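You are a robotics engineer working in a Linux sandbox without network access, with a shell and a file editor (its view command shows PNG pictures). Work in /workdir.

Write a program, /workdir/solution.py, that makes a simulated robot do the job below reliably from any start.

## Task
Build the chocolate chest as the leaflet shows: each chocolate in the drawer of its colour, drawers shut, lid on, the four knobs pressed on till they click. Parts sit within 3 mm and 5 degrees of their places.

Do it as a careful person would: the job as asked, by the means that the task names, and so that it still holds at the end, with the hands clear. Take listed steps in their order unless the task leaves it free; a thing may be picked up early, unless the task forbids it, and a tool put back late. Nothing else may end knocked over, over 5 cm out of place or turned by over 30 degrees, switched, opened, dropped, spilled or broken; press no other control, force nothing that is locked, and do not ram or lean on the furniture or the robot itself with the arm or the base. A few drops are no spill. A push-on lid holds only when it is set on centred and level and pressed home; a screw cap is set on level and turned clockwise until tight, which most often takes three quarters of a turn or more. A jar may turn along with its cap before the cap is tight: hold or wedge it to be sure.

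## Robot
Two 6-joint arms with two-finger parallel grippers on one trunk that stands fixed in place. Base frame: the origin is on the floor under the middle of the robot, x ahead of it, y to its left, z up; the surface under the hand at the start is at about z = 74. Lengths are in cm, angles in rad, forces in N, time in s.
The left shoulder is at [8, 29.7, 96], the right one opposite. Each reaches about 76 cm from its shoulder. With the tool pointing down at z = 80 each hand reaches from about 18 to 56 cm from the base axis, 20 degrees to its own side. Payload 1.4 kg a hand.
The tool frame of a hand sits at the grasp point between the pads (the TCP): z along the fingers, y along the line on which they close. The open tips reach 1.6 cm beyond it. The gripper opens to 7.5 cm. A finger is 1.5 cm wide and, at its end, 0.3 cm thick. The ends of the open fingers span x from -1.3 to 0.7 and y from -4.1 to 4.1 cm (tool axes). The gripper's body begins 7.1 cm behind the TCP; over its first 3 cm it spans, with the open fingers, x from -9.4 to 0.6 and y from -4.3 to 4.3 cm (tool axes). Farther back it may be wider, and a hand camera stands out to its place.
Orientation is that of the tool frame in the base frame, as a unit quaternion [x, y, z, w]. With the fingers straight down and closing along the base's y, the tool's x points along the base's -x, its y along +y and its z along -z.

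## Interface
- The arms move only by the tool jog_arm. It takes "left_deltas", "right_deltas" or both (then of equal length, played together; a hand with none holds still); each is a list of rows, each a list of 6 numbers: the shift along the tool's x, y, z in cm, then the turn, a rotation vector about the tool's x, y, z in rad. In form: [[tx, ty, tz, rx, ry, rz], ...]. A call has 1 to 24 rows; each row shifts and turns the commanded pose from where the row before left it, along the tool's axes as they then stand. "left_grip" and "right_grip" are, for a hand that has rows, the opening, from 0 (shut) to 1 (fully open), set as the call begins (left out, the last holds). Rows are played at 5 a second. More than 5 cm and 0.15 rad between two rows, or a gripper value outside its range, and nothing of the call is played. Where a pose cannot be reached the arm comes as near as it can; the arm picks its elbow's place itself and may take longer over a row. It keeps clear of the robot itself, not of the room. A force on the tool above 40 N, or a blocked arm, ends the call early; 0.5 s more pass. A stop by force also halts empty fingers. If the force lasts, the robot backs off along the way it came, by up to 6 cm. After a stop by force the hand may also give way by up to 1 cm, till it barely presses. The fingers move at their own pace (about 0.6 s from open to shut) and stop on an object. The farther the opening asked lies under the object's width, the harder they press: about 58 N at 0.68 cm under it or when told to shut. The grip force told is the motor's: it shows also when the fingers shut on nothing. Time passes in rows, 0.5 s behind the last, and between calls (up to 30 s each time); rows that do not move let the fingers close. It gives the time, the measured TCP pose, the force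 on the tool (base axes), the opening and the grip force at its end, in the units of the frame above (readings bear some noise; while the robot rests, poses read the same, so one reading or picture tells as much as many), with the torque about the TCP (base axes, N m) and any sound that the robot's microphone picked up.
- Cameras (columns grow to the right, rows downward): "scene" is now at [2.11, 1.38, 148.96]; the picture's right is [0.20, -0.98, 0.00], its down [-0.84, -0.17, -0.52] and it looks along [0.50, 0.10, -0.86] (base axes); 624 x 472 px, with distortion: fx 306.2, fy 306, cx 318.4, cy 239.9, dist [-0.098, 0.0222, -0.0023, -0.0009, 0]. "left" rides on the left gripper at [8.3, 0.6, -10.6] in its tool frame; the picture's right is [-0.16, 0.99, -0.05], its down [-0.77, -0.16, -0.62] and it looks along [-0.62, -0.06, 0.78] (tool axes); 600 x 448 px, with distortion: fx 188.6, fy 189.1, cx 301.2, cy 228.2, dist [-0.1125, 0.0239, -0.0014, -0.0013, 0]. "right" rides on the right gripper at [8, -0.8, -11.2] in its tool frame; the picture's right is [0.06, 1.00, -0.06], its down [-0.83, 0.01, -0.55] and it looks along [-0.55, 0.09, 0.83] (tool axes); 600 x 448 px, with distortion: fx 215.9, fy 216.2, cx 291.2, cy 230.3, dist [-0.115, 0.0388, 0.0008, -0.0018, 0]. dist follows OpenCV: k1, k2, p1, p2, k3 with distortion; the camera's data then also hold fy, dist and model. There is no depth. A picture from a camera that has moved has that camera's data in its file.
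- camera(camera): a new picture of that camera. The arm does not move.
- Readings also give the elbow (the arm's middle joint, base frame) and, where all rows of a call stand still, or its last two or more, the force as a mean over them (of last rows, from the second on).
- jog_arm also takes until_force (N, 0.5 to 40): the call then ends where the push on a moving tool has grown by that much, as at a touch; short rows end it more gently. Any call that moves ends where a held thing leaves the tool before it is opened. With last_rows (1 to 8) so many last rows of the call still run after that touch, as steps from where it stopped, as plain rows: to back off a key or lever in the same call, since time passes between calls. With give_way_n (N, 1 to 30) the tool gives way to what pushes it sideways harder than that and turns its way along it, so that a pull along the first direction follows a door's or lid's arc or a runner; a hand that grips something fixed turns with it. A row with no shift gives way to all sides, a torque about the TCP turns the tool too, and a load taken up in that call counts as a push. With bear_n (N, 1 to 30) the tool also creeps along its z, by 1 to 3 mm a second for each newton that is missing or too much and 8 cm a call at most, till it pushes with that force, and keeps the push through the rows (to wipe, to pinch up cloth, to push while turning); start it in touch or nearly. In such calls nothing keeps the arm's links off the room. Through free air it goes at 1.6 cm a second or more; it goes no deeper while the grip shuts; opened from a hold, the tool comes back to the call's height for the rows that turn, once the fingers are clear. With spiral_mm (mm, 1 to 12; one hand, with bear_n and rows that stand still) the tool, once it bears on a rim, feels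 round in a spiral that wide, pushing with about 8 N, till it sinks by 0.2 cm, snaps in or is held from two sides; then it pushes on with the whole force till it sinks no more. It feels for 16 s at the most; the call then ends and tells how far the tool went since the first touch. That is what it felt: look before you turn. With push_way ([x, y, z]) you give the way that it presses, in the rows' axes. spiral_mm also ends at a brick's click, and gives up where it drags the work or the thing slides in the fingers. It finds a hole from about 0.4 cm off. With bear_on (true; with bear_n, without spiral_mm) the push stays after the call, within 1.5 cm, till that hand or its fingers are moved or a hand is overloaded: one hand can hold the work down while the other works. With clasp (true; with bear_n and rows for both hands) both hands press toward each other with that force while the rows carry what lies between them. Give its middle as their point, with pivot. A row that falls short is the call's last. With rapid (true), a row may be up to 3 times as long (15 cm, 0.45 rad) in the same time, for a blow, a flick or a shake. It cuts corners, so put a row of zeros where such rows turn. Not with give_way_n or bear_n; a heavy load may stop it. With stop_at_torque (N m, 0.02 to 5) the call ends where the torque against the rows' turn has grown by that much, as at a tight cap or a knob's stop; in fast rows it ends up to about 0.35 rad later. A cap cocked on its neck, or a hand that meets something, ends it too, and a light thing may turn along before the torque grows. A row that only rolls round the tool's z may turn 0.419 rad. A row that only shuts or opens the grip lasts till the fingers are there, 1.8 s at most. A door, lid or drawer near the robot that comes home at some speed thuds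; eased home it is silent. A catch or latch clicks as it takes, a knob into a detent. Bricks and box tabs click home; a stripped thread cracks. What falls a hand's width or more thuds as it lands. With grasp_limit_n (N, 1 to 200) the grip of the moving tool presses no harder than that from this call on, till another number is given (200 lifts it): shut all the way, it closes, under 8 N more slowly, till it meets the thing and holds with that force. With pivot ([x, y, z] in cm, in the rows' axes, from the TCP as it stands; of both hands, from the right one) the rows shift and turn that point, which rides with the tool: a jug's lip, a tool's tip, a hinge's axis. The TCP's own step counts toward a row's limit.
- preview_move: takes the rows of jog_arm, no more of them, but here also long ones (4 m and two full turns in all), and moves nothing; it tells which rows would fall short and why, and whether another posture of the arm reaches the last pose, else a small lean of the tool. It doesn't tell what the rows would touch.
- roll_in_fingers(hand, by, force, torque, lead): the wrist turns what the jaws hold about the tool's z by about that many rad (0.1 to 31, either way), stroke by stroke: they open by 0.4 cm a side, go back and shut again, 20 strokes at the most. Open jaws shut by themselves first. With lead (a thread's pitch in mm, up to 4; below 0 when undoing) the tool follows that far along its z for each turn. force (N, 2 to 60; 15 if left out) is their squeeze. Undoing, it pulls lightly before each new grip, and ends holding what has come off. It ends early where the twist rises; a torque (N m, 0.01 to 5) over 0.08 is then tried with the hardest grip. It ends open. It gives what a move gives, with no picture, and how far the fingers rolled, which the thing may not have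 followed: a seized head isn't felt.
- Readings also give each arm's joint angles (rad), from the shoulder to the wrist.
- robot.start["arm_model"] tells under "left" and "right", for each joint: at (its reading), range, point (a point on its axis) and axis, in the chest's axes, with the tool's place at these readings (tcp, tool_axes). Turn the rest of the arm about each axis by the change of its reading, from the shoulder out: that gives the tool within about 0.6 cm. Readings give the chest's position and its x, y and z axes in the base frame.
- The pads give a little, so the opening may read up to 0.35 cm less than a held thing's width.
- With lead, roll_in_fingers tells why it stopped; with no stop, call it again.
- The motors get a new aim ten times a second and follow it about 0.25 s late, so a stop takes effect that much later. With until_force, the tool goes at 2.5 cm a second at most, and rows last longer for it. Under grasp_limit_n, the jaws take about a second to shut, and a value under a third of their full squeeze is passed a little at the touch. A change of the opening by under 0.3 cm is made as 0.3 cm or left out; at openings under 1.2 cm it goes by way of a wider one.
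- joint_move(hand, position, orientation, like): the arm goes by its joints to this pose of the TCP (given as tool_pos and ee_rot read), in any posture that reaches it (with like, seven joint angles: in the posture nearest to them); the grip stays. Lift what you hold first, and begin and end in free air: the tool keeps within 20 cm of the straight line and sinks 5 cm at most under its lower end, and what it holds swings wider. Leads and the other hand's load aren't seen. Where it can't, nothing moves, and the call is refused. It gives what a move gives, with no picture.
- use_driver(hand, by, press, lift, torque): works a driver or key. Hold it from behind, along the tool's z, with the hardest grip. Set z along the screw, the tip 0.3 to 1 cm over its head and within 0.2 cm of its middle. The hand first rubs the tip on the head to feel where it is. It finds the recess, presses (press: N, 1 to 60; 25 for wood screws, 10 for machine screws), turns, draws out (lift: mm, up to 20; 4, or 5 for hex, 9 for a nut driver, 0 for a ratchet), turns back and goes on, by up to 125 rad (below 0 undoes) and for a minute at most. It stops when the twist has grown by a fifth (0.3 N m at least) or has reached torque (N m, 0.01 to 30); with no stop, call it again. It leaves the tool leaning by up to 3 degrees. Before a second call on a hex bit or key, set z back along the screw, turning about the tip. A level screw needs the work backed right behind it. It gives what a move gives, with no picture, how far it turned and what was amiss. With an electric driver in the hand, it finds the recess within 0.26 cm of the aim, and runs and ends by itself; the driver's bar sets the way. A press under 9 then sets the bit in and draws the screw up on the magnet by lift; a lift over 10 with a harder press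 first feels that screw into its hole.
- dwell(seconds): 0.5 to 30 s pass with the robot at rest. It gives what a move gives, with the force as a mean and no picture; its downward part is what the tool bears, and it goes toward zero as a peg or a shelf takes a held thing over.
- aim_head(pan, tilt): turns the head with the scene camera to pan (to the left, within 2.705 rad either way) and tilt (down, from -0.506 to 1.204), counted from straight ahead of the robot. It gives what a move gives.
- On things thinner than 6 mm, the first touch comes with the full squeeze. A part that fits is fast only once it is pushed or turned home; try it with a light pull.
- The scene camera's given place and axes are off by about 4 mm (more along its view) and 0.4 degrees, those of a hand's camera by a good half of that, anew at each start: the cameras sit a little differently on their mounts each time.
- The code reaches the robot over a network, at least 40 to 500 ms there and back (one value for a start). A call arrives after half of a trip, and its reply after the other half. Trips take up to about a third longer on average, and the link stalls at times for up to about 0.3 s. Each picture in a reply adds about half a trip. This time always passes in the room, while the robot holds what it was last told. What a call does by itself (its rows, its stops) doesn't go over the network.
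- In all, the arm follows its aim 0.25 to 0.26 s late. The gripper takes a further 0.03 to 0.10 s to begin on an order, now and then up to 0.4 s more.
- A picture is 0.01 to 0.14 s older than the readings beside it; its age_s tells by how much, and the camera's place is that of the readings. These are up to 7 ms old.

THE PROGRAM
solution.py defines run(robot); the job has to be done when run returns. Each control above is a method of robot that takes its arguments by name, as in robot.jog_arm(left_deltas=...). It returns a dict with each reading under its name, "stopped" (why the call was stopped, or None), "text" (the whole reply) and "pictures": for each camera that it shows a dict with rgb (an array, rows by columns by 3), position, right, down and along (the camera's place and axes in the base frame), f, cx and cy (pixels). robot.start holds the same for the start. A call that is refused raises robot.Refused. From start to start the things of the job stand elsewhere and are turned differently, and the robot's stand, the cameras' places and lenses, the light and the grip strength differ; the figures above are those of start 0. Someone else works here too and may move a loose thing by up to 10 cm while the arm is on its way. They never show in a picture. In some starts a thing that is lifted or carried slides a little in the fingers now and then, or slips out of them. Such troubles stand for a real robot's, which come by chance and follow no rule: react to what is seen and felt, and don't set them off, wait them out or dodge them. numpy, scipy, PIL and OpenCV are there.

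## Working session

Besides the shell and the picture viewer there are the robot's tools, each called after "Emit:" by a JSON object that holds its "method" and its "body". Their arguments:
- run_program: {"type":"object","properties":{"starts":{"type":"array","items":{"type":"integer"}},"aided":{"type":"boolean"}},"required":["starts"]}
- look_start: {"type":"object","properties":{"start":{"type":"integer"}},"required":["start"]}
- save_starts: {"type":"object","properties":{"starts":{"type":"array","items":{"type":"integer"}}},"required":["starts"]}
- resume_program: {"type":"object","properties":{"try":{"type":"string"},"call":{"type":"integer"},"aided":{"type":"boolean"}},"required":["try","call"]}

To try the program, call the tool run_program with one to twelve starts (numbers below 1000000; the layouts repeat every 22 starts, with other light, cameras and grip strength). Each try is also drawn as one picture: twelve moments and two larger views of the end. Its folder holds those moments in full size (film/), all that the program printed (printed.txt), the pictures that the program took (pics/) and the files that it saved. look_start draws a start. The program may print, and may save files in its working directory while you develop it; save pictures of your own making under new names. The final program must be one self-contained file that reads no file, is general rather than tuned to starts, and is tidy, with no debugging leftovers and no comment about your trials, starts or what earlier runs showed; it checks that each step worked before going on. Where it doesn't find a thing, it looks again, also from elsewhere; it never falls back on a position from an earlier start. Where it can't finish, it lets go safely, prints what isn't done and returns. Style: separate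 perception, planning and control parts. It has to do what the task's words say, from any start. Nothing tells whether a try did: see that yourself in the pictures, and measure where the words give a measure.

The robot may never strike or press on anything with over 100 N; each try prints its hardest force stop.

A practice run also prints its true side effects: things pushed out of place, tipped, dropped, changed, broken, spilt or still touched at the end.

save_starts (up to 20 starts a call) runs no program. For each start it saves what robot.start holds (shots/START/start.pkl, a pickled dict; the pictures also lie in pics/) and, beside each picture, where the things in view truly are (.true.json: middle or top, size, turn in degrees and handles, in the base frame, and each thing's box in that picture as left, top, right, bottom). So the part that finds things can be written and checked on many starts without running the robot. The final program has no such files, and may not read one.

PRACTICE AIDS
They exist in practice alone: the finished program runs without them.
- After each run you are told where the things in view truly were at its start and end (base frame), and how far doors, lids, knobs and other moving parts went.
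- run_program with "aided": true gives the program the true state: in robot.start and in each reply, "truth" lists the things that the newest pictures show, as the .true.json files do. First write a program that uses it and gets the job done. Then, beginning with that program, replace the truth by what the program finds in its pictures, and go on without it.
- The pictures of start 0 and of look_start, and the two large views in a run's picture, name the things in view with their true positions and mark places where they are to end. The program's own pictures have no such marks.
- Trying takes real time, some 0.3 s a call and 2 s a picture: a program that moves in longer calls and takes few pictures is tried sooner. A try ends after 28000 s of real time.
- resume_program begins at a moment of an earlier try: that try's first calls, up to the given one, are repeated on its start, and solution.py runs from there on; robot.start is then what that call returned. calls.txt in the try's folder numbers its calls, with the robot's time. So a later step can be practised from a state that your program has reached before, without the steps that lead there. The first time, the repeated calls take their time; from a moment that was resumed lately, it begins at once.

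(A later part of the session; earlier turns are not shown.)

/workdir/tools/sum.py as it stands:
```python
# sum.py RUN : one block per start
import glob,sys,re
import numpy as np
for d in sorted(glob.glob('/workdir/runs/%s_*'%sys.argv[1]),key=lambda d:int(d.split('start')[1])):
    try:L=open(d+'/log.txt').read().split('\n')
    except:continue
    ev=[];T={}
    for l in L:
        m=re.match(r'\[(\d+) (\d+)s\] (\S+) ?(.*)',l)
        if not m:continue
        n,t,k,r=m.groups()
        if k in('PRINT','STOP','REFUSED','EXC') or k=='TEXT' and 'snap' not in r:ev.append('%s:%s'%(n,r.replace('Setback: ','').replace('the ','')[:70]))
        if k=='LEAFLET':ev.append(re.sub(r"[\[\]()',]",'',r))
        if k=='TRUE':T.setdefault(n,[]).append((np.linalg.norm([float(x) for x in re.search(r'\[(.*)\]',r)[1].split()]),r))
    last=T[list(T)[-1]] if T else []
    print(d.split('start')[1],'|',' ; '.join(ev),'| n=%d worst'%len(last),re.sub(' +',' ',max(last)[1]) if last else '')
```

Emit:
{"method": "run_program", "body": {"starts": [1035,1019,1020,1022,1023,1024], "aided": true}}

```text
start 1035: the program ran to its end; ended at 1951 s after 1230 calls; force stops 0; side effects: none; picture: runs/074_start1035/film.png
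truly, at the start (base frame, cm): chest carcass middle [51.9, 7.7, 78.0], turned -99.0 degrees; gold divider middle [56.3, 41.4, 75.8], turned 0.0 degrees; white shelf insert middle [46.3, 45.7, 75.3], turned -102.0 degrees; gold bow lid middle [41.7, -34.3, 75.0], turned -91.0 degrees; red paper drawer middle [56.3, 30.4, 75.1], turned -107.0 degrees; green paper drawer middle [40.0, 16.8, 75.1], turned 77.0 degrees; green foil chocolate middle [52.2, -10.9, 74.5], turned -101.0 degrees; blue paper drawer middle [63.1, 20.0, 75.1], turned 89.0 degrees; blue foil chocolate middle [65.4, -0.5, 74.5], turned -19.0 degrees; purple paper drawer middle [45.6, 28.5, 75.1], turned -121.0 degrees; purple foil chocolate middle [30.1, -11.8, 74.5], turned 102.0 degrees; gold drawer knob middle [36.7, -6.8, 74.3], turned 35.0 degrees; gold drawer knob middle [50.5, -4.8, 74.3], turned -171.0 degrees; gold drawer knob middle [60.7, -1.8, 74.3], turned 68.0 degrees; gold drawer knob middle [43.6, -6.6, 74.3], turned 152.0 degrees
truly, at the end (base frame, cm): chest carcass middle [44.4, -3.2, 78.0], turned -130.0 degrees; gold divider middle [44.6, -3.4, 76.0], turned -130.0 degrees; white shelf insert middle [44.6, -3.3, 79.8], turned -130.0 degrees; gold bow lid middle [44.5, -3.2, 83.5], turned -130.0 degrees; red paper drawer middle [46.4, -0.6, 75.9], turned -130.0 degrees; red foil chocolate middle [46.7, -0.9, 75.7], turned 88.0 degrees; green paper drawer middle [42.1, -5.7, 75.9], turned -130.0 degrees; green foil chocolate middle [42.4, -6.0, 75.7], turned -79.0 degrees; blue paper drawer middle [46.4, -0.6, 79.9], turned -130.0 degrees; purple paper drawer middle [42.2, -5.6, 79.9], turned -130.0 degrees; gold drawer knob middle [38.9, -3.0, 75.9], turned 50.0 degrees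; gold drawer knob middle [43.1, 2.1, 75.9], turned -130.0 degrees; gold drawer knob middle [43.1, 2.1, 79.9], turned 50.0 degrees; gold drawer knob middle [39.0, -2.9, 79.9], turned 50.0 degrees
Setback: the knob does not get to its place.
Setback: the knob does not go in.
DONE
cpu 115 calls 1230

start 1019: the program ran to its end; ended at 1951 s after 1232 calls; force stops 0; side effects: none; picture: runs/074_start1019/film.png
truly, at the start (base frame, cm): chest carcass middle [52.0, 2.1, 77.9], turned -84.0 degrees; gold divider middle [55.8, 44.7, 75.8], turned 6.0 degrees; white shelf insert middle [39.9, 48.0, 75.3], turned -94.0 degrees; gold bow lid middle [52.5, -20.0, 75.0], turned 136.0 degrees; green paper drawer middle [46.7, 20.3, 75.1], turned -91.0 degrees; green foil chocolate middle [64.5, -17.7, 74.5], turned 70.0 degrees; purple paper drawer middle [50.3, 31.9, 75.1], turned -61.0 degrees; purple foil chocolate middle [67.0, 25.5, 74.5], turned -118.0 degrees; red paper drawer middle [37.2, 26.2, 75.1], turned -71.0 degrees; red foil chocolate middle [55.3, 27.6, 74.5], turned -19.0 degrees; blue paper drawer middle [57.6, 19.6, 75.1], turned -61.0 degrees; blue foil chocolate middle [72.0, -5.8, 74.5], turned -136.0 degrees; gold drawer knob middle [42.7, 0.0, 74.3], turned -146.0 degrees; gold drawer knob middle [63.2, 6.2, 74.3], turned 38.0 degrees; gold drawer knob middle [60.4, 10.6, 74.3], turned -90.0 degrees; gold drawer knob middle [45.9, 11.7, 74.3], turned -17.0 degrees
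truly, at the end (base frame, cm): chest carcass middle [42.0, -2.3, 77.9], turned -133.0 degrees; gold divider middle [42.2, -2.5, 76.0], turned -133.0 degrees; white shelf insert middle [42.2, -2.5, 79.6], turned -133.0 degrees; gold bow lid middle [42.3, -2.5, 83.2], turned 47.0 degrees; green paper drawer middle [44.0, 0.1, 75.9], turned -133.0 degrees; green foil chocolate middle [44.2, -0.2, 75.7], turned -10.0 degrees; purple paper drawer middle [39.8, -4.5, 75.9], turned -133.0 degrees; purple foil chocolate middle [40.0, -4.7, 75.7], turned -167.0 degrees; red paper drawer middle [44.0, 0.1, 79.7], turned -133.0 degrees; blue paper drawer middle [39.8, -4.5, 79.7], turned -133.0 degrees; gold drawer knob middle [36.8, -1.7, 75.9], turned -133.0 degrees; gold drawer knob middle [41.0, 2.9, 79.7], turned 48.0 degrees; gold drawer knob middle [36.8, -1.7, 79.7], turned 47.0 degrees; gold drawer knob middle [41.0, 2.8, 75.9], turned -133.0 degrees
Setback: the blue drawer does not go in.
Setback: the knob does not go in.
DONE
cpu 109 calls 1232

start 1020: the program ran to its end; ended at 1745 s after 1059 calls; force stops 0; side effects: none; picture: runs/074_start1020/film.png
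truly, at the start (base frame, cm): chest carcass middle [51.1, -15.2, 78.8], turned -117.0 degrees; gold divider middle [55.1, 36.9, 76.8], turned -2.0 degrees; white shelf insert middle [27.1, 27.9, 76.4], turned -121.0 degrees; gold bow lid middle [40.0, -32.9, 76.1], turned -95.0 degrees; green paper drawer middle [46.3, 18.7, 76.1], turned 97.0 degrees; green foil chocolate middle [33.3, 4.8, 75.7], turned 107.0 degrees; red paper drawer middle [56.0, 25.2, 76.1], turned 71.0 degrees; red foil chocolate middle [60.2, 17.0, 75.7], turned 125.0 degrees; blue paper drawer middle [45.1, 28.3, 76.1], turned -95.0 degrees; blue foil chocolate middle [41.3, -0.2, 75.7], turned 28.0 degrees; purple paper drawer middle [47.6, 9.9, 76.1], turned -96.0 degrees; purple foil chocolate middle [56.2, -1.1, 75.7], turned 138.0 degrees; gold drawer knob middle [48.6, 1.1, 75.5], turned -130.0 degrees; gold drawer knob middle [37.6, -2.8, 75.5], turned -11.0 degrees; gold drawer knob middle [59.6, 10.2, 75.5], turned 17.0 degrees; gold drawer knob middle [51.2, -38.0, 75.5], turned -136.0 degrees
truly, at the end (base frame, cm): chest carcass middle [40.4, -5.1, 78.8], turned -133.0 degrees; gold divider middle [40.6, -5.3, 77.0], turned -133.0 degrees; white shelf insert middle [40.6, -5.3, 80.4], turned -133.0 degrees; gold bow lid middle [40.6, -5.2, 83.7], turned -133.0 degrees; green paper drawer middle [42.4, -2.8, 76.9], turned -133.0 degrees; green foil chocolate middle [42.6, -2.8, 76.7], turned 2.0 degrees; red paper drawer middle [38.3, -7.2, 76.9], turned -133.0 degrees; red foil chocolate middle [38.5, -7.4, 76.7], turned 174.0 degrees; blue paper drawer middle [42.3, -2.9, 80.4], turned -133.0 degrees; purple paper drawer middle [38.3, -7.2, 80.4], turned -133.0 degrees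; gold drawer knob middle [39.6, -0.2, 76.9], turned 47.0 degrees; gold drawer knob middle [35.5, -4.6, 76.9], turned -133.0 degrees; gold drawer knob middle [39.5, -0.3, 80.4], turned -133.0 degrees; gold drawer knob middle [35.5, -4.6, 80.4], turned 47.0 degrees
Setback: the purple chocolate has slipped out.
DONE
cpu 99 calls 1059

start 1022: the program ran to its end; ended at 2305 s after 1343 calls; force stops 0; side effects: none; picture: runs/074_start1022/film.png
truly, at the start (base frame, cm): chest carcass middle [57.0, 9.8, 78.2], turned 129.0 degrees; gold divider middle [52.1, 54.7, 75.9], turned 5.0 degrees; white shelf insert middle [42.2, 55.9, 75.5], turned 37.0 degrees; gold bow lid middle [51.9, -12.9, 75.2], turned -80.0 degrees; blue paper drawer middle [57.8, 35.1, 75.2], turned 62.0 degrees; blue foil chocolate middle [31.6, -3.9, 74.7], turned -35.0 degrees; green paper drawer middle [37.8, 41.3, 75.2], turned 115.0 degrees; green foil chocolate middle [70.2, -1.1, 74.7], turned -95.0 degrees; purple paper drawer middle [62.8, 26.6, 75.2], turned -92.0 degrees; purple foil chocolate middle [45.4, 6.5, 74.7], turned 160.0 degrees; red paper drawer middle [49.5, 25.0, 75.2], turned -90.0 degrees; red foil chocolate middle [60.0, -8.8, 74.7], turned 101.0 degrees; gold drawer knob middle [32.1, -7.8, 74.5], turned 1.0 degrees; gold drawer knob middle [34.8, 28.6, 74.5], turned -85.0 degrees; gold drawer knob middle [33.2, 23.1, 74.5], turned 38.0 degrees; gold drawer knob middle [60.3, -25.1, 74.5], turned -59.0 degrees
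truly, at the end (base frame, cm): chest carcass middle [45.9, 2.5, 78.2], turned -129.0 degrees; gold divider middle [46.1, 2.3, 76.2], turned -129.0 degrees; white shelf insert middle [46.0, 2.3, 79.9], turned -129.0 degrees; gold bow lid middle [46.1, 2.5, 83.7], turned -129.0 degrees; blue paper drawer middle [47.8, 5.1, 76.1], turned -129.0 degrees; blue foil chocolate middle [48.1, 4.9, 75.9], turned -109.0 degrees; green paper drawer middle [43.7, 0.1, 76.1], turned -129.0 degrees; green foil chocolate middle [43.9, 0.0, 75.9], turned -61.0 degrees; purple paper drawer middle [47.7, 5.1, 80.0], turned -129.0 degrees; red paper drawer middle [43.7, 0.0, 80.0], turned -129.0 degrees; gold drawer knob middle [44.5, 7.8, 76.1], turned 51.0 degrees; gold drawer knob middle [40.4, 2.8, 76.1], turned -129.0 degrees; gold drawer knob middle [40.4, 2.7, 80.0], turned -129.0 degrees; gold drawer knob middle [44.5, 7.7, 80.0], turned -129.0 degrees
Setback: the purple chocolate has slipped out.
Setback: the divider has slipped out.
Setback: the green drawer has slipped out.
Setback: the blue drawer has slipped out.
Setback: the blue drawer has slipped out.
Setback: the green chocolate is not in the hand.
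DONE
cpu 242 calls 1343

start 1023: the program ran to its end; ended at 1789 s after 1131 calls; force stops 0; side effects: none; picture: runs/074_start1023/film.png
truly, at the start (base frame, cm): chest carcass middle [39.1, 16.7, 79.4], turned -106.0 degrees; gold divider middle [62.3, 39.9, 77.2], turned -5.0 degrees; white shelf insert middle [44.6, 44.3, 76.7], turned -111.0 degrees; gold bow lid middle [54.8, -27.4, 76.4], turned -129.0 degrees; blue paper drawer middle [57.3, 31.9, 76.4], turned 102.0 degrees; blue foil chocolate middle [36.0, -5.8, 75.9], turned 46.0 degrees; green paper drawer middle [54.6, 19.3, 76.4], turned 92.0 degrees; green foil chocolate middle [44.4, -5.9, 75.9], turned 88.0 degrees; purple paper drawer middle [64.9, 17.9, 76.4], turned -110.0 degrees; purple foil chocolate middle [61.5, -1.2, 75.9], turned 45.0 degrees; red paper drawer middle [42.2, 29.6, 76.4], turned -92.0 degrees; red foil chocolate middle [51.2, 12.1, 75.9], turned 105.0 degrees; gold drawer knob middle [56.0, -6.9, 75.7], turned -114.0 degrees; gold drawer knob middle [48.5, 7.8, 75.7], turned -151.0 degrees; gold drawer knob middle [49.1, -6.9, 75.7], turned -47.0 degrees; gold drawer knob middle [65.9, -11.7, 75.7], turned -130.0 degrees
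truly, at the end (base frame, cm): chest carcass middle [42.3, -3.7, 79.4], turned -129.0 degrees; gold divider middle [42.6, -3.9, 77.4], turned -129.0 degrees; white shelf insert middle [42.6, -3.9, 81.1], turned -129.0 degrees; gold bow lid middle [42.5, -3.7, 84.9], turned -129.0 degrees; blue paper drawer middle [44.3, -1.1, 77.3], turned -129.0 degrees; blue foil chocolate middle [44.4, -1.2, 77.1], turned -3.0 degrees; green paper drawer middle [40.2, -6.1, 77.3], turned -129.0 degrees; green foil chocolate middle [40.4, -6.5, 77.1], turned 102.0 degrees; purple paper drawer middle [44.2, -1.2, 81.2], turned -129.0 degrees; red paper drawer middle [40.1, -6.2, 81.2], turned -129.0 degrees; gold drawer knob middle [36.9, -3.5, 81.2], turned -129.0 degrees; gold drawer knob middle [36.9, -3.4, 77.3], turned 51.0 degrees; gold drawer knob middle [41.0, 1.5, 81.2], turned -129.0 degrees; gold drawer knob middle [41.1, 1.6, 77.3], turned -129.0 degrees
DONE
cpu 110 calls 1131

start 1024: the program ran to its end; ended at 1344 s after 930 calls; force stops 0; side effects: none; picture: runs/074_start1024/film.png
truly, at the start (base frame, cm): chest carcass middle [45.9, 18.0, 77.9], turned -79.0 degrees; gold divider middle [47.8, 52.2, 75.9], turned 13.0 degrees; white shelf insert middle [19.8, 42.4, 75.5], turned 16.0 degrees; gold bow lid middle [54.0, -20.9, 75.2], turned 70.0 degrees; green paper drawer middle [38.1, 41.6, 75.3], turned -111.0 degrees; green foil chocolate middle [56.3, -4.5, 74.8], turned 55.0 degrees; purple paper drawer middle [63.5, 24.9, 75.3], turned -90.0 degrees; purple foil chocolate middle [60.4, 4.6, 74.8], turned 91.0 degrees; red paper drawer middle [55.4, 42.4, 75.3], turned -89.0 degrees; red foil chocolate middle [61.7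, 8.5, 74.8], turned -103.0 degrees; blue paper drawer middle [45.1, 34.3, 75.3], turned -79.0 degrees; blue foil chocolate middle [58.8, 35.4, 74.8], turned 129.0 degrees; gold drawer knob middle [47.4, 0.1, 74.6], turned -150.0 degrees; gold drawer knob middle [60.4, 16.7, 74.6], turned 100.0 degrees; gold drawer knob middle [37.7, 17.8, 74.6], turned -138.0 degrees; gold drawer knob middle [51.7, 5.8, 74.6], turned -77.0 degrees
truly, at the end (base frame, cm): chest carcass middle [41.9, -3.7, 77.9], turned -123.0 degrees; gold divider middle [42.1, -3.8, 76.1], turned -123.0 degrees; white shelf insert middle [42.0, -3.9, 79.5], turned 57.0 degrees; gold bow lid middle [42.0, -3.7, 82.8], turned 57.0 degrees; green paper drawer middle [43.4, -1.1, 76.0], turned -123.0 degrees; green foil chocolate middle [43.8, -1.4, 75.8], turned -16.0 degrees; purple paper drawer middle [40.1, -6.1, 76.0], turned -123.0 degrees; purple foil chocolate middle [40.4, -6.2, 75.8], turned 122.0 degrees; red paper drawer middle [43.3, -1.2, 79.5], turned -123.0 degrees; blue paper drawer middle [40.1, -6.1, 79.5], turned -124.0 degrees; gold drawer knob middle [37.0, -4.0, 79.5], turned -124.0 degrees; gold drawer knob middle [40.2, 0.8, 79.5], turned -123.0 degrees; gold drawer knob middle [37.0, -4.0, 76.0], turned 57.0 degrees; gold drawer knob middle [40.3, 0.9, 76.0], turned -123.0 degrees
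DONE
cpu 78 calls 930
```

```bash
cd /workdir && ls src dev tools && wc -l src/*.py && python3 tools/sum.py 074 | head -80
```

```text
dev:
aid.py
armerr.py
ba.py
base0.py
best.py
cols.py
cols2.py
e1.py
e2.py
e3.py
e4.py
e5.py
fine.py
fing.py
fitlib.py
hooks.py
kin0.py
leaf.py
lib.py
lib2.py
pmodels.py
replay.py
t1.py
t2.py
tsurvey.py
x1.py
x10.py
x11.py
x12.py
x13.py
x14.py
x15.py
x16.py
x17.py
x18.py
x2.py
x3.py
x4.py
x5.py
x6.py
x7.py
x8.py
x9.py

src:
a_geometry.py
b_solids.py
c_models.py
d_picture.py
e_belief.py
f_tracker.py
g_search.py
h_planning.py
i_ways.py
j_control.py
k_skills.py
l_fitting.py
m_job.py

tools:
build.sh
cat.py
crop.py
dr.py
dr.sh
lay.py
lg.sh
lint.py
mont.py
ov.py
pc.py
st.py
sub.py
sum.py
tt.py
   217 src/a_geometry.py
    98 src/b_solids.py
   133 src/c_models.py
   258 src/d_picture.py
   222 src/e_belief.py
   300 src/f_tracker.py
   338 src/g_search.py
   463 src/h_planning.py
   132 src/i_ways.py
   260 src/j_control.py
   427 src/k_skills.py
   179 src/l_fitting.py
   156 src/m_job.py
  3183 total
1019 | gprb 0.56 gpbr 0.31 ; 525:blue drawer does not go in. ; 1104:knob does not go in. ; 1230:DONE | n=13 worst lid [-0.6 1.4 0.3] 0
1020 | grbp 0.38 rgbp 0.24 ; 681:stopped in row 11 (left hand): held thing left tool; commanded pose is ; 682:purple chocolate has slipped out. ; 1056:DONE | n=13 worst green chocolate [-2.7 -0.9 0.3] 0
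1022 | bgpr 0.58 gbpr 0.31 ; 104:stopped in row 7 (right hand): held thing left tool; commanded pose is ; 105:purple chocolate has slipped out. ; 211:stopped in row 19 (left hand): held thing left tool; commanded pose is ; 212:divider has slipped out. ; 326:stopped in row 5 (left hand): held thing left tool; commanded pose is  ; 327:green drawer has slipped out. ; 416:stopped in row 3 (left hand): held thing left tool; commanded pose is  ; 417:blue drawer has slipped out. ; 445:stopped in row 3 (left hand): held thing left tool; commanded pose is  ; 446:blue drawer has slipped out. ; 581:stopped (left hand): held thing left tool; commanded pose is now measu ; 587:green chocolate is not in hand. ; 1341:DONE | n=13 worst lid [-1.3 -0.7 0.9] 0
1023 | bgpr 0.81 gbpr 0.39 ; 1128:DONE | n=13 worst green chocolate [1.3 1.4 0.9] 0
1024 | gprb 0.68 pgrb 0.36 ; 927:DONE | n=13 worst green chocolate [-0.9 2.1 -0.5] 0
1035 | rgbp 0.69 grbp 0.37 ; 107:knob does not get to its place. ; 952:knob does not go in. ; 1227:DONE | n=13 worst green chocolate [ 1.6 1.2 -0.2] 0
```

```bash
cd /workdir && cat src/k_skills.py
```

```text
# =============================================================================
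# Skills 1: looking and searching
# =============================================================================

OVERVIEW = dict(pan=0.25, tilt=0.95)
SEARCH_GRID = ((55, 10), (55, 35), (35, 42), (28, 15), (35, -18), (55, -18))


class Observer:
    def __init__(self, robot):
        self.link, self.belief = Link(robot), Belief(robot.start)
        self.lenses = {hand: Lens(robot.start["pictures"][hand]) for hand in HANDS}
        self.arms = {hand: Arm(self.link, self.belief, hand) for hand in HANDS}
        add = self.belief.add_part
        self.carcass, self.lid, self.shelf = add("carcass"), add("lid"), add("shelf")
        self.drawers = {flavour: add("drawer", flavour) for flavour in FLAVOURS}
        self.stand, self.divider = add("stand"), add("divider")
        self.chocolates = {flavour: add("chocolate", flavour) for flavour in FLAVOURS}
        self.knobs = [add("knob") for _ in BAYS]
        self.belief.put(self.divider, self.stand, pose(Z * STAND_FLOOR), np.zeros(6))
        self.table = None

    def park(self, hands=HANDS):
        for hand in hands:
            if abs(self.arms[hand].q - PARKED[hand]).max() > 0.1:
                self.arms[hand].travel(PARKED[hand])

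    def use(self, hand):
        self.park([other(hand)])
        return self.arms[hand]

    def view(self, camera):
        shot = self.link.call("camera", camera=camera)["pictures"][camera]
        if camera not in self.lenses:
            self.lenses[camera] = Lens(shot)
        return View(self.belief, camera, self.lenses[camera], shot)

    def look(self, arm, *focus):
        """Take a picture with a hand. If nothing is where it should be, the hand itself is off."""
        view = self.view(arm.hand)
        track(view, focus)
        loose = [part for part in view.fits if part.parent is None]
        if sum(map(view.denies, loose)) > 1 and not any(map(view.confirms, loose)):
            self.belief.loosen((arm.hand, "drift"), JOINT_DRIFT * 8)
            track(view, focus)
        return view

    def look_at(self, point, distance, *focus, hand=None, **wishes):
        """Look at a point with the given or else the nearer hand; with the other if need be."""
        first = hand or min(HANDS, key=lambda name: norm(point - ARM_BASE[name]))
        for name in (first, other(first)):
            arm = self.use(name)
            q = plan_view(self.belief, name, point, distance, room_needed=1.5, **wishes)
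            if q is not None and not arm.holding() and arm.travel(q, FULLY_OPEN):
                break
        return self.look(arm, *focus)

    def inspect(self, part, **wishes):
        middle = apply(self.belief.pose(part), part.shape.middle)
        return self.look_at(middle, 19 + part.shape.radius, *part.lineage(), **wishes)

    def survey(self):
        """Look over the whole table from the head: what has moved, and what is missing?"""
        belief = self.belief
        self.park()
        belief.loosen("scene", HEAD_DOUBT * 0.3)
        view = self.view("scene")
        if self.table is None:
            self.table = table_outline(view)
            belief.walls.append(side_wall(self.table))
        loose = [part for part in belief.located() if part.parent is None]
        track(view, loose)
        covers = [belief.pose(part) for part in belief.parts
                  if part.tumbled and not part.located and not part.is_round]
        for part in loose:
            if (view.denies(part) and view.fits[part].shown > 0.8 and view.fits[part].fill < 0.55
                    and all(norm((T - belief.pose(part))[:2, 3]) > 12 for T in covers)):
                part.located = False
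        for part in belief.parts:
            if not part.located and not part.tumbled:
                find(view, part, self.table)
        return view

    def calibrate(self, arm):
        """Look at the large parts from unlike postures, which shows the arm's own errors."""
        belief, seen = self.belief, []
        ahead = np.array([42, ARM_BASE[arm.hand][1] / 2])
        targets = sorted((part for part in belief.located() if part.shape.radius > 4),
                         key=lambda part: norm(belief.pose(part)[:2, 3] - ahead) - 4 * part.shape.radius)
        for distance, room_needed in ((30, 7), (26, 5), (22, 3.5), (20, 3), (20, 3)):
            for part in targets:
                middle = apply(belief.pose(part), Z * part.shape.high[2] * 0.8)
                q = plan_view(belief, arm.hand, middle, distance, seen, room_needed)
                if q is not None:
                    seen.append(q)
                    arm.travel(q, FULLY_OPEN)
                    view = self.view(arm.hand)
                    track_fingers(view)
                    track(view)
                    break

    def is_in_haunt(self, part):
        """Look whether a lost part is in the seat that it came from or was going to."""
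        haunt, part.haunt = part.haunt, None
        if haunt is None or not haunt[0].root().located:
            return False
        self.belief.put(part, *haunt, ANY_WAY * 0.1)
        view = self.inspect(part, along=Z if part.kind == "chocolate" else None)
        if view.confirms(part) or track_part(view, part, 2.0 if part.kind == "drawer" else 0.7):
            part.tumbled = part.kind == "chocolate" and spot_in_drawer(view, part, part.parent) is None
        if part.tumbled:
            self.belief.lose(part)
        return part.located

    def likely_spots(self, part, view):
        """Where to look closely for a part that the head's view has not made out."""
        belief, last = self.belief, self.belief.pose(part)[:2, 3]
        patches = sightings(view, part, joined(belief.pieces(part)), view.bodies().values(), self.table)
        spots = [spot for pixel in patches if (spot := on_level(view, pixel, 1.0))[0] < 78]
        if part.is_round and part.tumbled and self.lid.parent is None:
            spots += [apply(belief.pose(drawer), 2 * Z) for drawer in self.drawers.values()]
        behind_chest = belief.pose(self.carcass)[:2, 3] + (9, 0)
        spots.append(np.append(last if part.tumbled else behind_chest, belief.table + 1))
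        spots = sorted(spots, key=lambda spot: norm(spot[:2] - last) or 8)[:6]
        return spots + [np.append(spot, belief.table + 1) for spot in SEARCH_GRID]

    def locate(self, part, untouched=False):
        """Look for a part till it is found: from the head, then closely from two sides."""
        part = part.root()
        if part.located or self.is_in_haunt(part):
            return
        view = self.survey()
        if part.located:
            return
        for spot in self.likely_spots(part, view):
            part.tumbled = not untouched
            view = self.look_at(spot, 23 + part.shape.radius, along=Z)
            if part.tumbled and find_in_drawers(view, part):
                return
            if make_out(view, part, self.table, spot):
                mouth = self.belief.pose(part)[:3, 2] if part.kind == "drawer" else None
                view = self.inspect(part, hand=view.name, unlike=[self.arms[view.name].q], along=mouth)
                if make_out(view, part, self.table) or not view.denies(part):
                    return
                part.located = False
        raise Trouble(f"the {part.name} is not to be seen")


# =============================================================================
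# Skills 2: picking up, setting down and changing the grasp
# =============================================================================

FULL_SQUEEZE = 200
SQUEEZE = {"chocolate": 1.5, "knob": FULL_SQUEEZE, "sides": 6.0, "faces": 6.0, "ends": 1.0, "edges": 6.0}
FINGER_END = np.array([-0.1, PAD_MIDDLE, FINGER_TIP - 0.25])
HANDOVER = pose((37, 16, 21), rot_z(rad(65)))


class Worker(Observer):
    def __init__(self, robot):
        super().__init__(robot)
        self.home, self.failed_grasps = None, []

    def go(self, arm, tool, opening=None):
        q = posture(self.belief, arm.hand, tool, 0.0)
        if q is None or not arm.travel(q, opening):
            raise Trouble(f"the {arm.hand} hand does not get to its place")

    def is_still_there(self, arm, part, may_step_aside):
        """Look at a part that is about to be grasped; from elsewhere, if something hides it."""
        sought = self.stand if part.parent is self.stand else part
        view = self.look(arm, sought, sought.root())
        track_fingers(view)
        if sought.parent is None and may_step_aside and not view.tells_of(sought):
            view = self.inspect(sought, hand=arm.hand)
            self.use(arm.hand)
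        if sought.parent is None and view.tells_of(sought):
            if sought.tumbled or view.fits[sought].merit < 1.35:
                make_out(view, sought, self.table)
        if view.denies(sought) and sought.parent not in HANDS:
            if view.fits[sought].support < 0.3 or view.fits[sought].fill < 0.7:
                self.belief.lose(sought)
        return sought.located

    def approach(self, arm, part, grasp):
        """Bring the open jaws round a part; False if it lies otherwise than planned for."""
        belief, planned = self.belief, self.belief.pose(part)

        def target():
            return belief.pose(part) @ tool_in_part(grasp, belief.scale)

        for distance in (7, 2.5):
            q = posture(belief, arm.hand, backed_off(target(), distance), 0.01)
            if q is not None:
                arm.travel(q, opening_for(grasp, belief.scale))
                if not self.is_still_there(arm, part, distance > 5):
                    self.failed_grasps.append((arm.hand, grasp))
                    raise Trouble(f"the {part.name} is not where it was")
                if ((np.array(separation(planned, belief.pose(part))) > (1.5, 0.25)).any()
                        or posture(belief, arm.hand, target(), 0.01) is None):
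                    return False
        if separation(arm.tool, target())[0] > 5 or not any(
                arm.trim(target(), tool_gauge(target(), tolerance)) for tolerance in (0.15, 0.35)):
            self.failed_grasps.append((arm.hand, grasp))
            arm.withdraw()
            raise Trouble(f"the hand does not get to the {part.name}")
        if grasp.press is not None:
            arm.glide([shifted(target(), belief.pose(part)[:3, :3] @ grasp.press)], step=0.2)
        return True

    def pick(self, arm, part, grasp):
        """Shut the jaws that stand round a part, and lift it; till then the grasp counts as failed."""
        belief, giver = self.belief, self.arms.get(part.parent)
        width, seated = grasp.width * belief.scale, isinstance(part.parent, Part)
        up = belief.pose(part)[:3, :3] @ grasp.lean[:, 2] if seated else Z
        self.failed_grasps.append((arm.hand, grasp))
        arm.shut(SQUEEZE.get(part.kind, SQUEEZE.get(grasp.style, FULL_SQUEEZE)),
                 width - 0.2 if grasp.style == "edges" else 0)
        if (abs(arm.gap + 0.08 - width) > (1.2 if part is self.lid else 0.4)
                or arm.gap < min(width - 0.28, 0.1)):
            arm.open(opening_for(grasp, belief.scale))
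            arm.withdraw()
            raise Trouble(f"the fingers have missed the {part.name}")
        part.haunt = (part.parent, part.local) if seated else None
        self.take_hold(arm, part, grasp)
        if giver:
            giver.open(FULLY_OPEN)
            giver.withdraw(-giver.tool[:3, 2])
        if grasp.style == "peg":
            arm.glide([shifted(arm.tool, belief.pose(part)[:3, :3] @ (0, -8, 0.6))], step=0.5)
        arm.lift(up)
        self.check_hold(arm, part, self.look(arm, part))
        self.failed_grasps.pop()

    def take_hold(self, arm, part, grasp):
        """The pads centre the part and lay its faces flat against them."""
        belief = self.belief
        belief.attach(part, arm.hand)
        belief.loosen(part, (0.06, 0.3, 0.06, 0.08, 0.02, 0.08))
        R = part.local[:3, :3]
        lever, closing = R @ grasp.point * belief.scale, R @ grasp.axes[:, 1]
        J = np.array([[*Y, *np.cross(lever, Y)], [0, 0, 0, *X], [0, 0, 0, *Z]])
        error = np.r_[PAD_MIDDLE - part.local[1, 3] - lever[1], np.cross(closing, Y)[::2]]
        flat = 0.025 if grasp.style in ("round", "ends", "edges") else 0.005
        information = np.diag(np.array([0.04, flat, flat]) ** -2)
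        belief.update(belief.columns(part, J), information, information @ error)
        arm.grasp = settled(grasp)

    def check_hold(self, arm, part, view):
        """The opening tells little of a thin wall or of a light hold; then the picture decides."""
        width, light = arm.grasp.width * self.belief.scale, arm.grasp.style == "edges"
        felt = arm.gap > min(0.45 * width, 1.0) and not light
        seen = (width < 0.25 or light) and not view.denies(part) and self.is_between_fingers(part)
        if not (felt or seen):
            self.belief.lose(part)
            arm.open(opening_for(arm.grasp, self.belief.scale))
            raise Trouble(f"the {part.name} is not in the hand")
        if view.denies(part) and view.fits[part].fill < 0.85 and not track_part(view, part, 1.5):
            raise Trouble(f"the {part.name} has shifted in the hand")
        if part.kind == "drawer" and part.local[1, :3] @ arm.grasp.axes[:, 1] < 0:
            raise Trouble(f"the {part.name} is the wrong way round")
        if not self.is_between_fingers(part):
            raise Trouble(f"the {part.name} is sliding out of the hand")

    def is_between_fingers(self, part):
        tips = apply(inv(part.local), FINGER_END) / self.belief.scale
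        outside = norm(tips - np.clip(tips, part.shape.low, part.shape.high))
        return outside < 0.35 + 0.5 * part.is_round

    def let_go(self, arm, part, parent, local, spare=None, way=None):
        self.belief.put(part, parent, local, (ON_TABLE if parent is None else ANY_WAY) * 0.12)
        part.tumbled = False
        arm.open(max(arm.gap, 0) + (spare or arm.grasp.spare))
        arm.withdraw(way)

    def set_down(self, arm, part, T):
        belief = self.belief
        for height in (2.0, 1.2, 0.6):
            q = posture(belief, arm.hand, shifted(T, Z * height) @ inv(part.local), 0.01)
            if q is not None and arm.travel(q):
                break
        else:
            raise Trouble(f"the {part.name} does not get to its place")
        view = self.look(arm, part)
        if view.denies(part):
            track_part(view, part, 1.5)
        above = shifted(T, Z * 0.4) @ inv(part.local)
        arm.trim(above, gauge(above, apply(T, part.shape.boxes[0]), np.eye(3), (0.3, 0.3, 0.12)))
        arm.glide([shifted(above, -Z * 0.5)], step=0.3)
        rest = come_to_rest(belief, part, belief.pose(part))
        unsure = part.tumbled and (part.is_round or part.kind == "drawer" and tilt_of(rest) < 0.15)
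        self.let_go(arm, part, None, shifted(rest, -Z * belief.table))
        part.tumbled, part.haunt = not lies_upright(belief, part), None
        part.glimpses = [[Guess(1.7, 0, rest, False)]]
        if unsure or self.look(arm, part).denies(part):
            belief.lose(part)
            self.locate(part)

    def ground(self, part):
        zone = work_zone(self.home, self.belief.scale)
        return FreeGround(self.belief, part, self.table, zone[:0] if part is self.carcass else zone)

    def stations(self, part):
        return self.ground(part).stations()

    def put_aside(self, arm):
        """Set a held part down: right below if there is room, else in a free place."""
        belief, part = self.belief, arm.holding()
        room, tool = Room(belief, arm.hand, {part: None}, False), inv(part.local)
        self.use(arm.hand)
        places = [come_to_rest(belief, part, belief.pose(part))] + [T for T, _ in self.stations(part)]
        lost = [belief.pose(gone) for gone in belief.parts if not gone.located]
        places.sort(key=lambda T: any(norm((T - last)[:2, 3]) < 11 for last in lost))
        for fall, T in itertools.product((0, 0.6, 1.2, 2.5), places):
            q = posture(belief, arm.hand, shifted(T, Z * (fall + 0.6)) @ tool, 0.03)
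            if q is not None and room.clearance(q, arm.gap + 2, [(part.shape, part.local)]) > 0.4:
                return self.set_down(arm, part, shifted(T, Z * fall))
        raise Trouble(f"there is no place for the {part.name}")

    def pull_out(self, drawer):
        """Take a drawer out of the chest by its peg; gives the arm."""
        arm = self.use("left")
        if not self.approach(arm, drawer, PEG_GRASP):
            raise Trouble(f"the {drawer.name} has been moved")
        self.pick(arm, drawer, PEG_GRASP)
        return arm

    def empty(self, drawer):
        """The fingers do not get round what lies loose in a drawer, so it is tipped out."""
        belief = self.belief
        if drawer.parent is self.carcass:
            arm = self.pull_out(drawer)
        else:
            arm = self.fetch(drawer, lambda _, g: 0 if (g.style, g.pitch) == ("sides", 42) else None)
        way = plan_tipping(belief, arm.hand, drawer, self.ground(drawer).spots()[:4])
        if way is None or not (arm.travel(way[0]) and arm.sweep(way[1:])):
            raise Trouble(f"the {drawer.name} cannot be tipped")
        shaken = way[-1] + np.eye(6)[0] * 0.06 * -np.sign(way[-1][4])
        arm.send((arm.steps(way[-1], shaken, 4.5) + arm.steps(shaken, way[-1], 4.5)) * 6)
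        for part in belief.family(drawer)[1:]:
            belief.lose(part)
        arm.sweep([q - np.eye(6)[1] * 0.06 for q in way[::-1]])
        self.put_aside(arm)

    def draw_out(self, part):
        """A part that cannot be grasped is looked at anew; if that has been done, it is shifted."""
        stroke = part.tumbled and plan_stroke(self.belief, part)
        if stroke:
            hand, first, last = stroke
            arm, down = self.use(hand), -Z * lies_flat(self.belief, part)
            self.go(arm, shifted(first, Z), 0)
            self.look(arm, part)
            arm.glide([shifted(first, down * 0.8), shifted(last, down * (0.6 + part.local[2, 3]))])
            arm.withdraw(Z)
        self.belief.lose(part)

    def hold_out(self, plate):
        """A plate that lies flat is taken by its edges and held upright for the other hand."""
        belief = self.belief

        def end_cost(hand, grasp):
            square, sticks_out = abs(grasp.axes[0, 2]) > 0.99, grasp.point[1] * grasp.axes[1, 0] < -1
            return 0 if hand == "right" and square and sticks_out else None

        if plate.local[2, 3] > 0.5 and plan_stroke(belief, plate):
            self.draw_out(plate)
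        arm = self.fetch(plate, end_cost)
        plate.local = max(half_turns(belief, plate, plate.local), key=lambda T: T[2, 0] + T[0, 1])
        self.go(arm, shifted(HANDOVER, Z * belief.table) @ inv(plate.local))
        self.check_hold(arm, plate, self.look(arm, plate))

    def fetch(self, part, end_cost):
        """Get a part into a hand with a grasp that `end_cost` accepts; gives the arm."""
        belief = self.belief
        for _ in range(9):
            self.locate(part)
            if part.tumbled and part.parent in self.drawers.values():
                self.empty(part.parent)
                raise Trouble(f"the {part.name} had fallen into a drawer")
            holder = self.arms.get(part.parent)
            if holder and end_cost(holder.hand, holder.grasp) is not None:
                return self.use(holder.hand)
            if holder and part is not self.divider:
                self.put_aside(holder)
                continue
            if part.kind == "drawer" and part.facing < FACING_SURE and lies_upright(belief, part):
                self.inspect(part, along=belief.pose(part)[:3, 1])
            stands = part is not self.divider or not lies_upright(belief, part)
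            hands = [hand for hand in HANDS if not self.arms[hand].holding()]
            leg = plan_pick(belief, part, hands, end_cost, self.stations(part) if stands else [],
                            self.failed_grasps)
            if leg is None:
                if part.parent is None:
                    self.draw_out(part)
                raise Trouble(f"there is no way to grasp the {part.name}")
            hand, grasp, station = leg
            arm = self.arms[hand] if holder else self.use(hand)
            if self.approach(arm, part, grasp):
                self.pick(arm, part, grasp)
                if station is not None:
                    self.set_down(self.use(hand), part, station)
        raise Trouble(f"the {part.name} does not come to hand")

    def move(self, part, places):
        """Move a part over the table to the first of some places (pose, cost) that it can go to."""
        @lru_cache(maxsize=None)
        def room(hand, index):
            return Room(self.belief, hand, {part: places[index][0]}, False)

        def best_place(hand, grasp):
            for index, (T, toll) in enumerate(places):
                cost = grasp_cost(room(hand, index), grasp, T, 0.05 if part.parent == hand else 0.12)
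                if cost is not None:
                    return cost + toll, T
            return None, None

        arm = self.fetch(part, lambda hand, grasp: best_place(hand, grasp)[0])
        self.set_down(arm, part, best_place(arm.hand, arm.grasp)[1])

    def stand_up(self, drawer):
        """A fallen drawer may hide its open side, so it has to be seen upright before it is used."""
        if not lies_upright(self.belief, drawer):
            self.move(drawer, [place for place in self.stations(drawer) if tilt_of(place[0]) < 0.15])
        if not lies_upright(self.belief, drawer):
            raise Trouble(f"the {drawer.name} does not stand upright")
```

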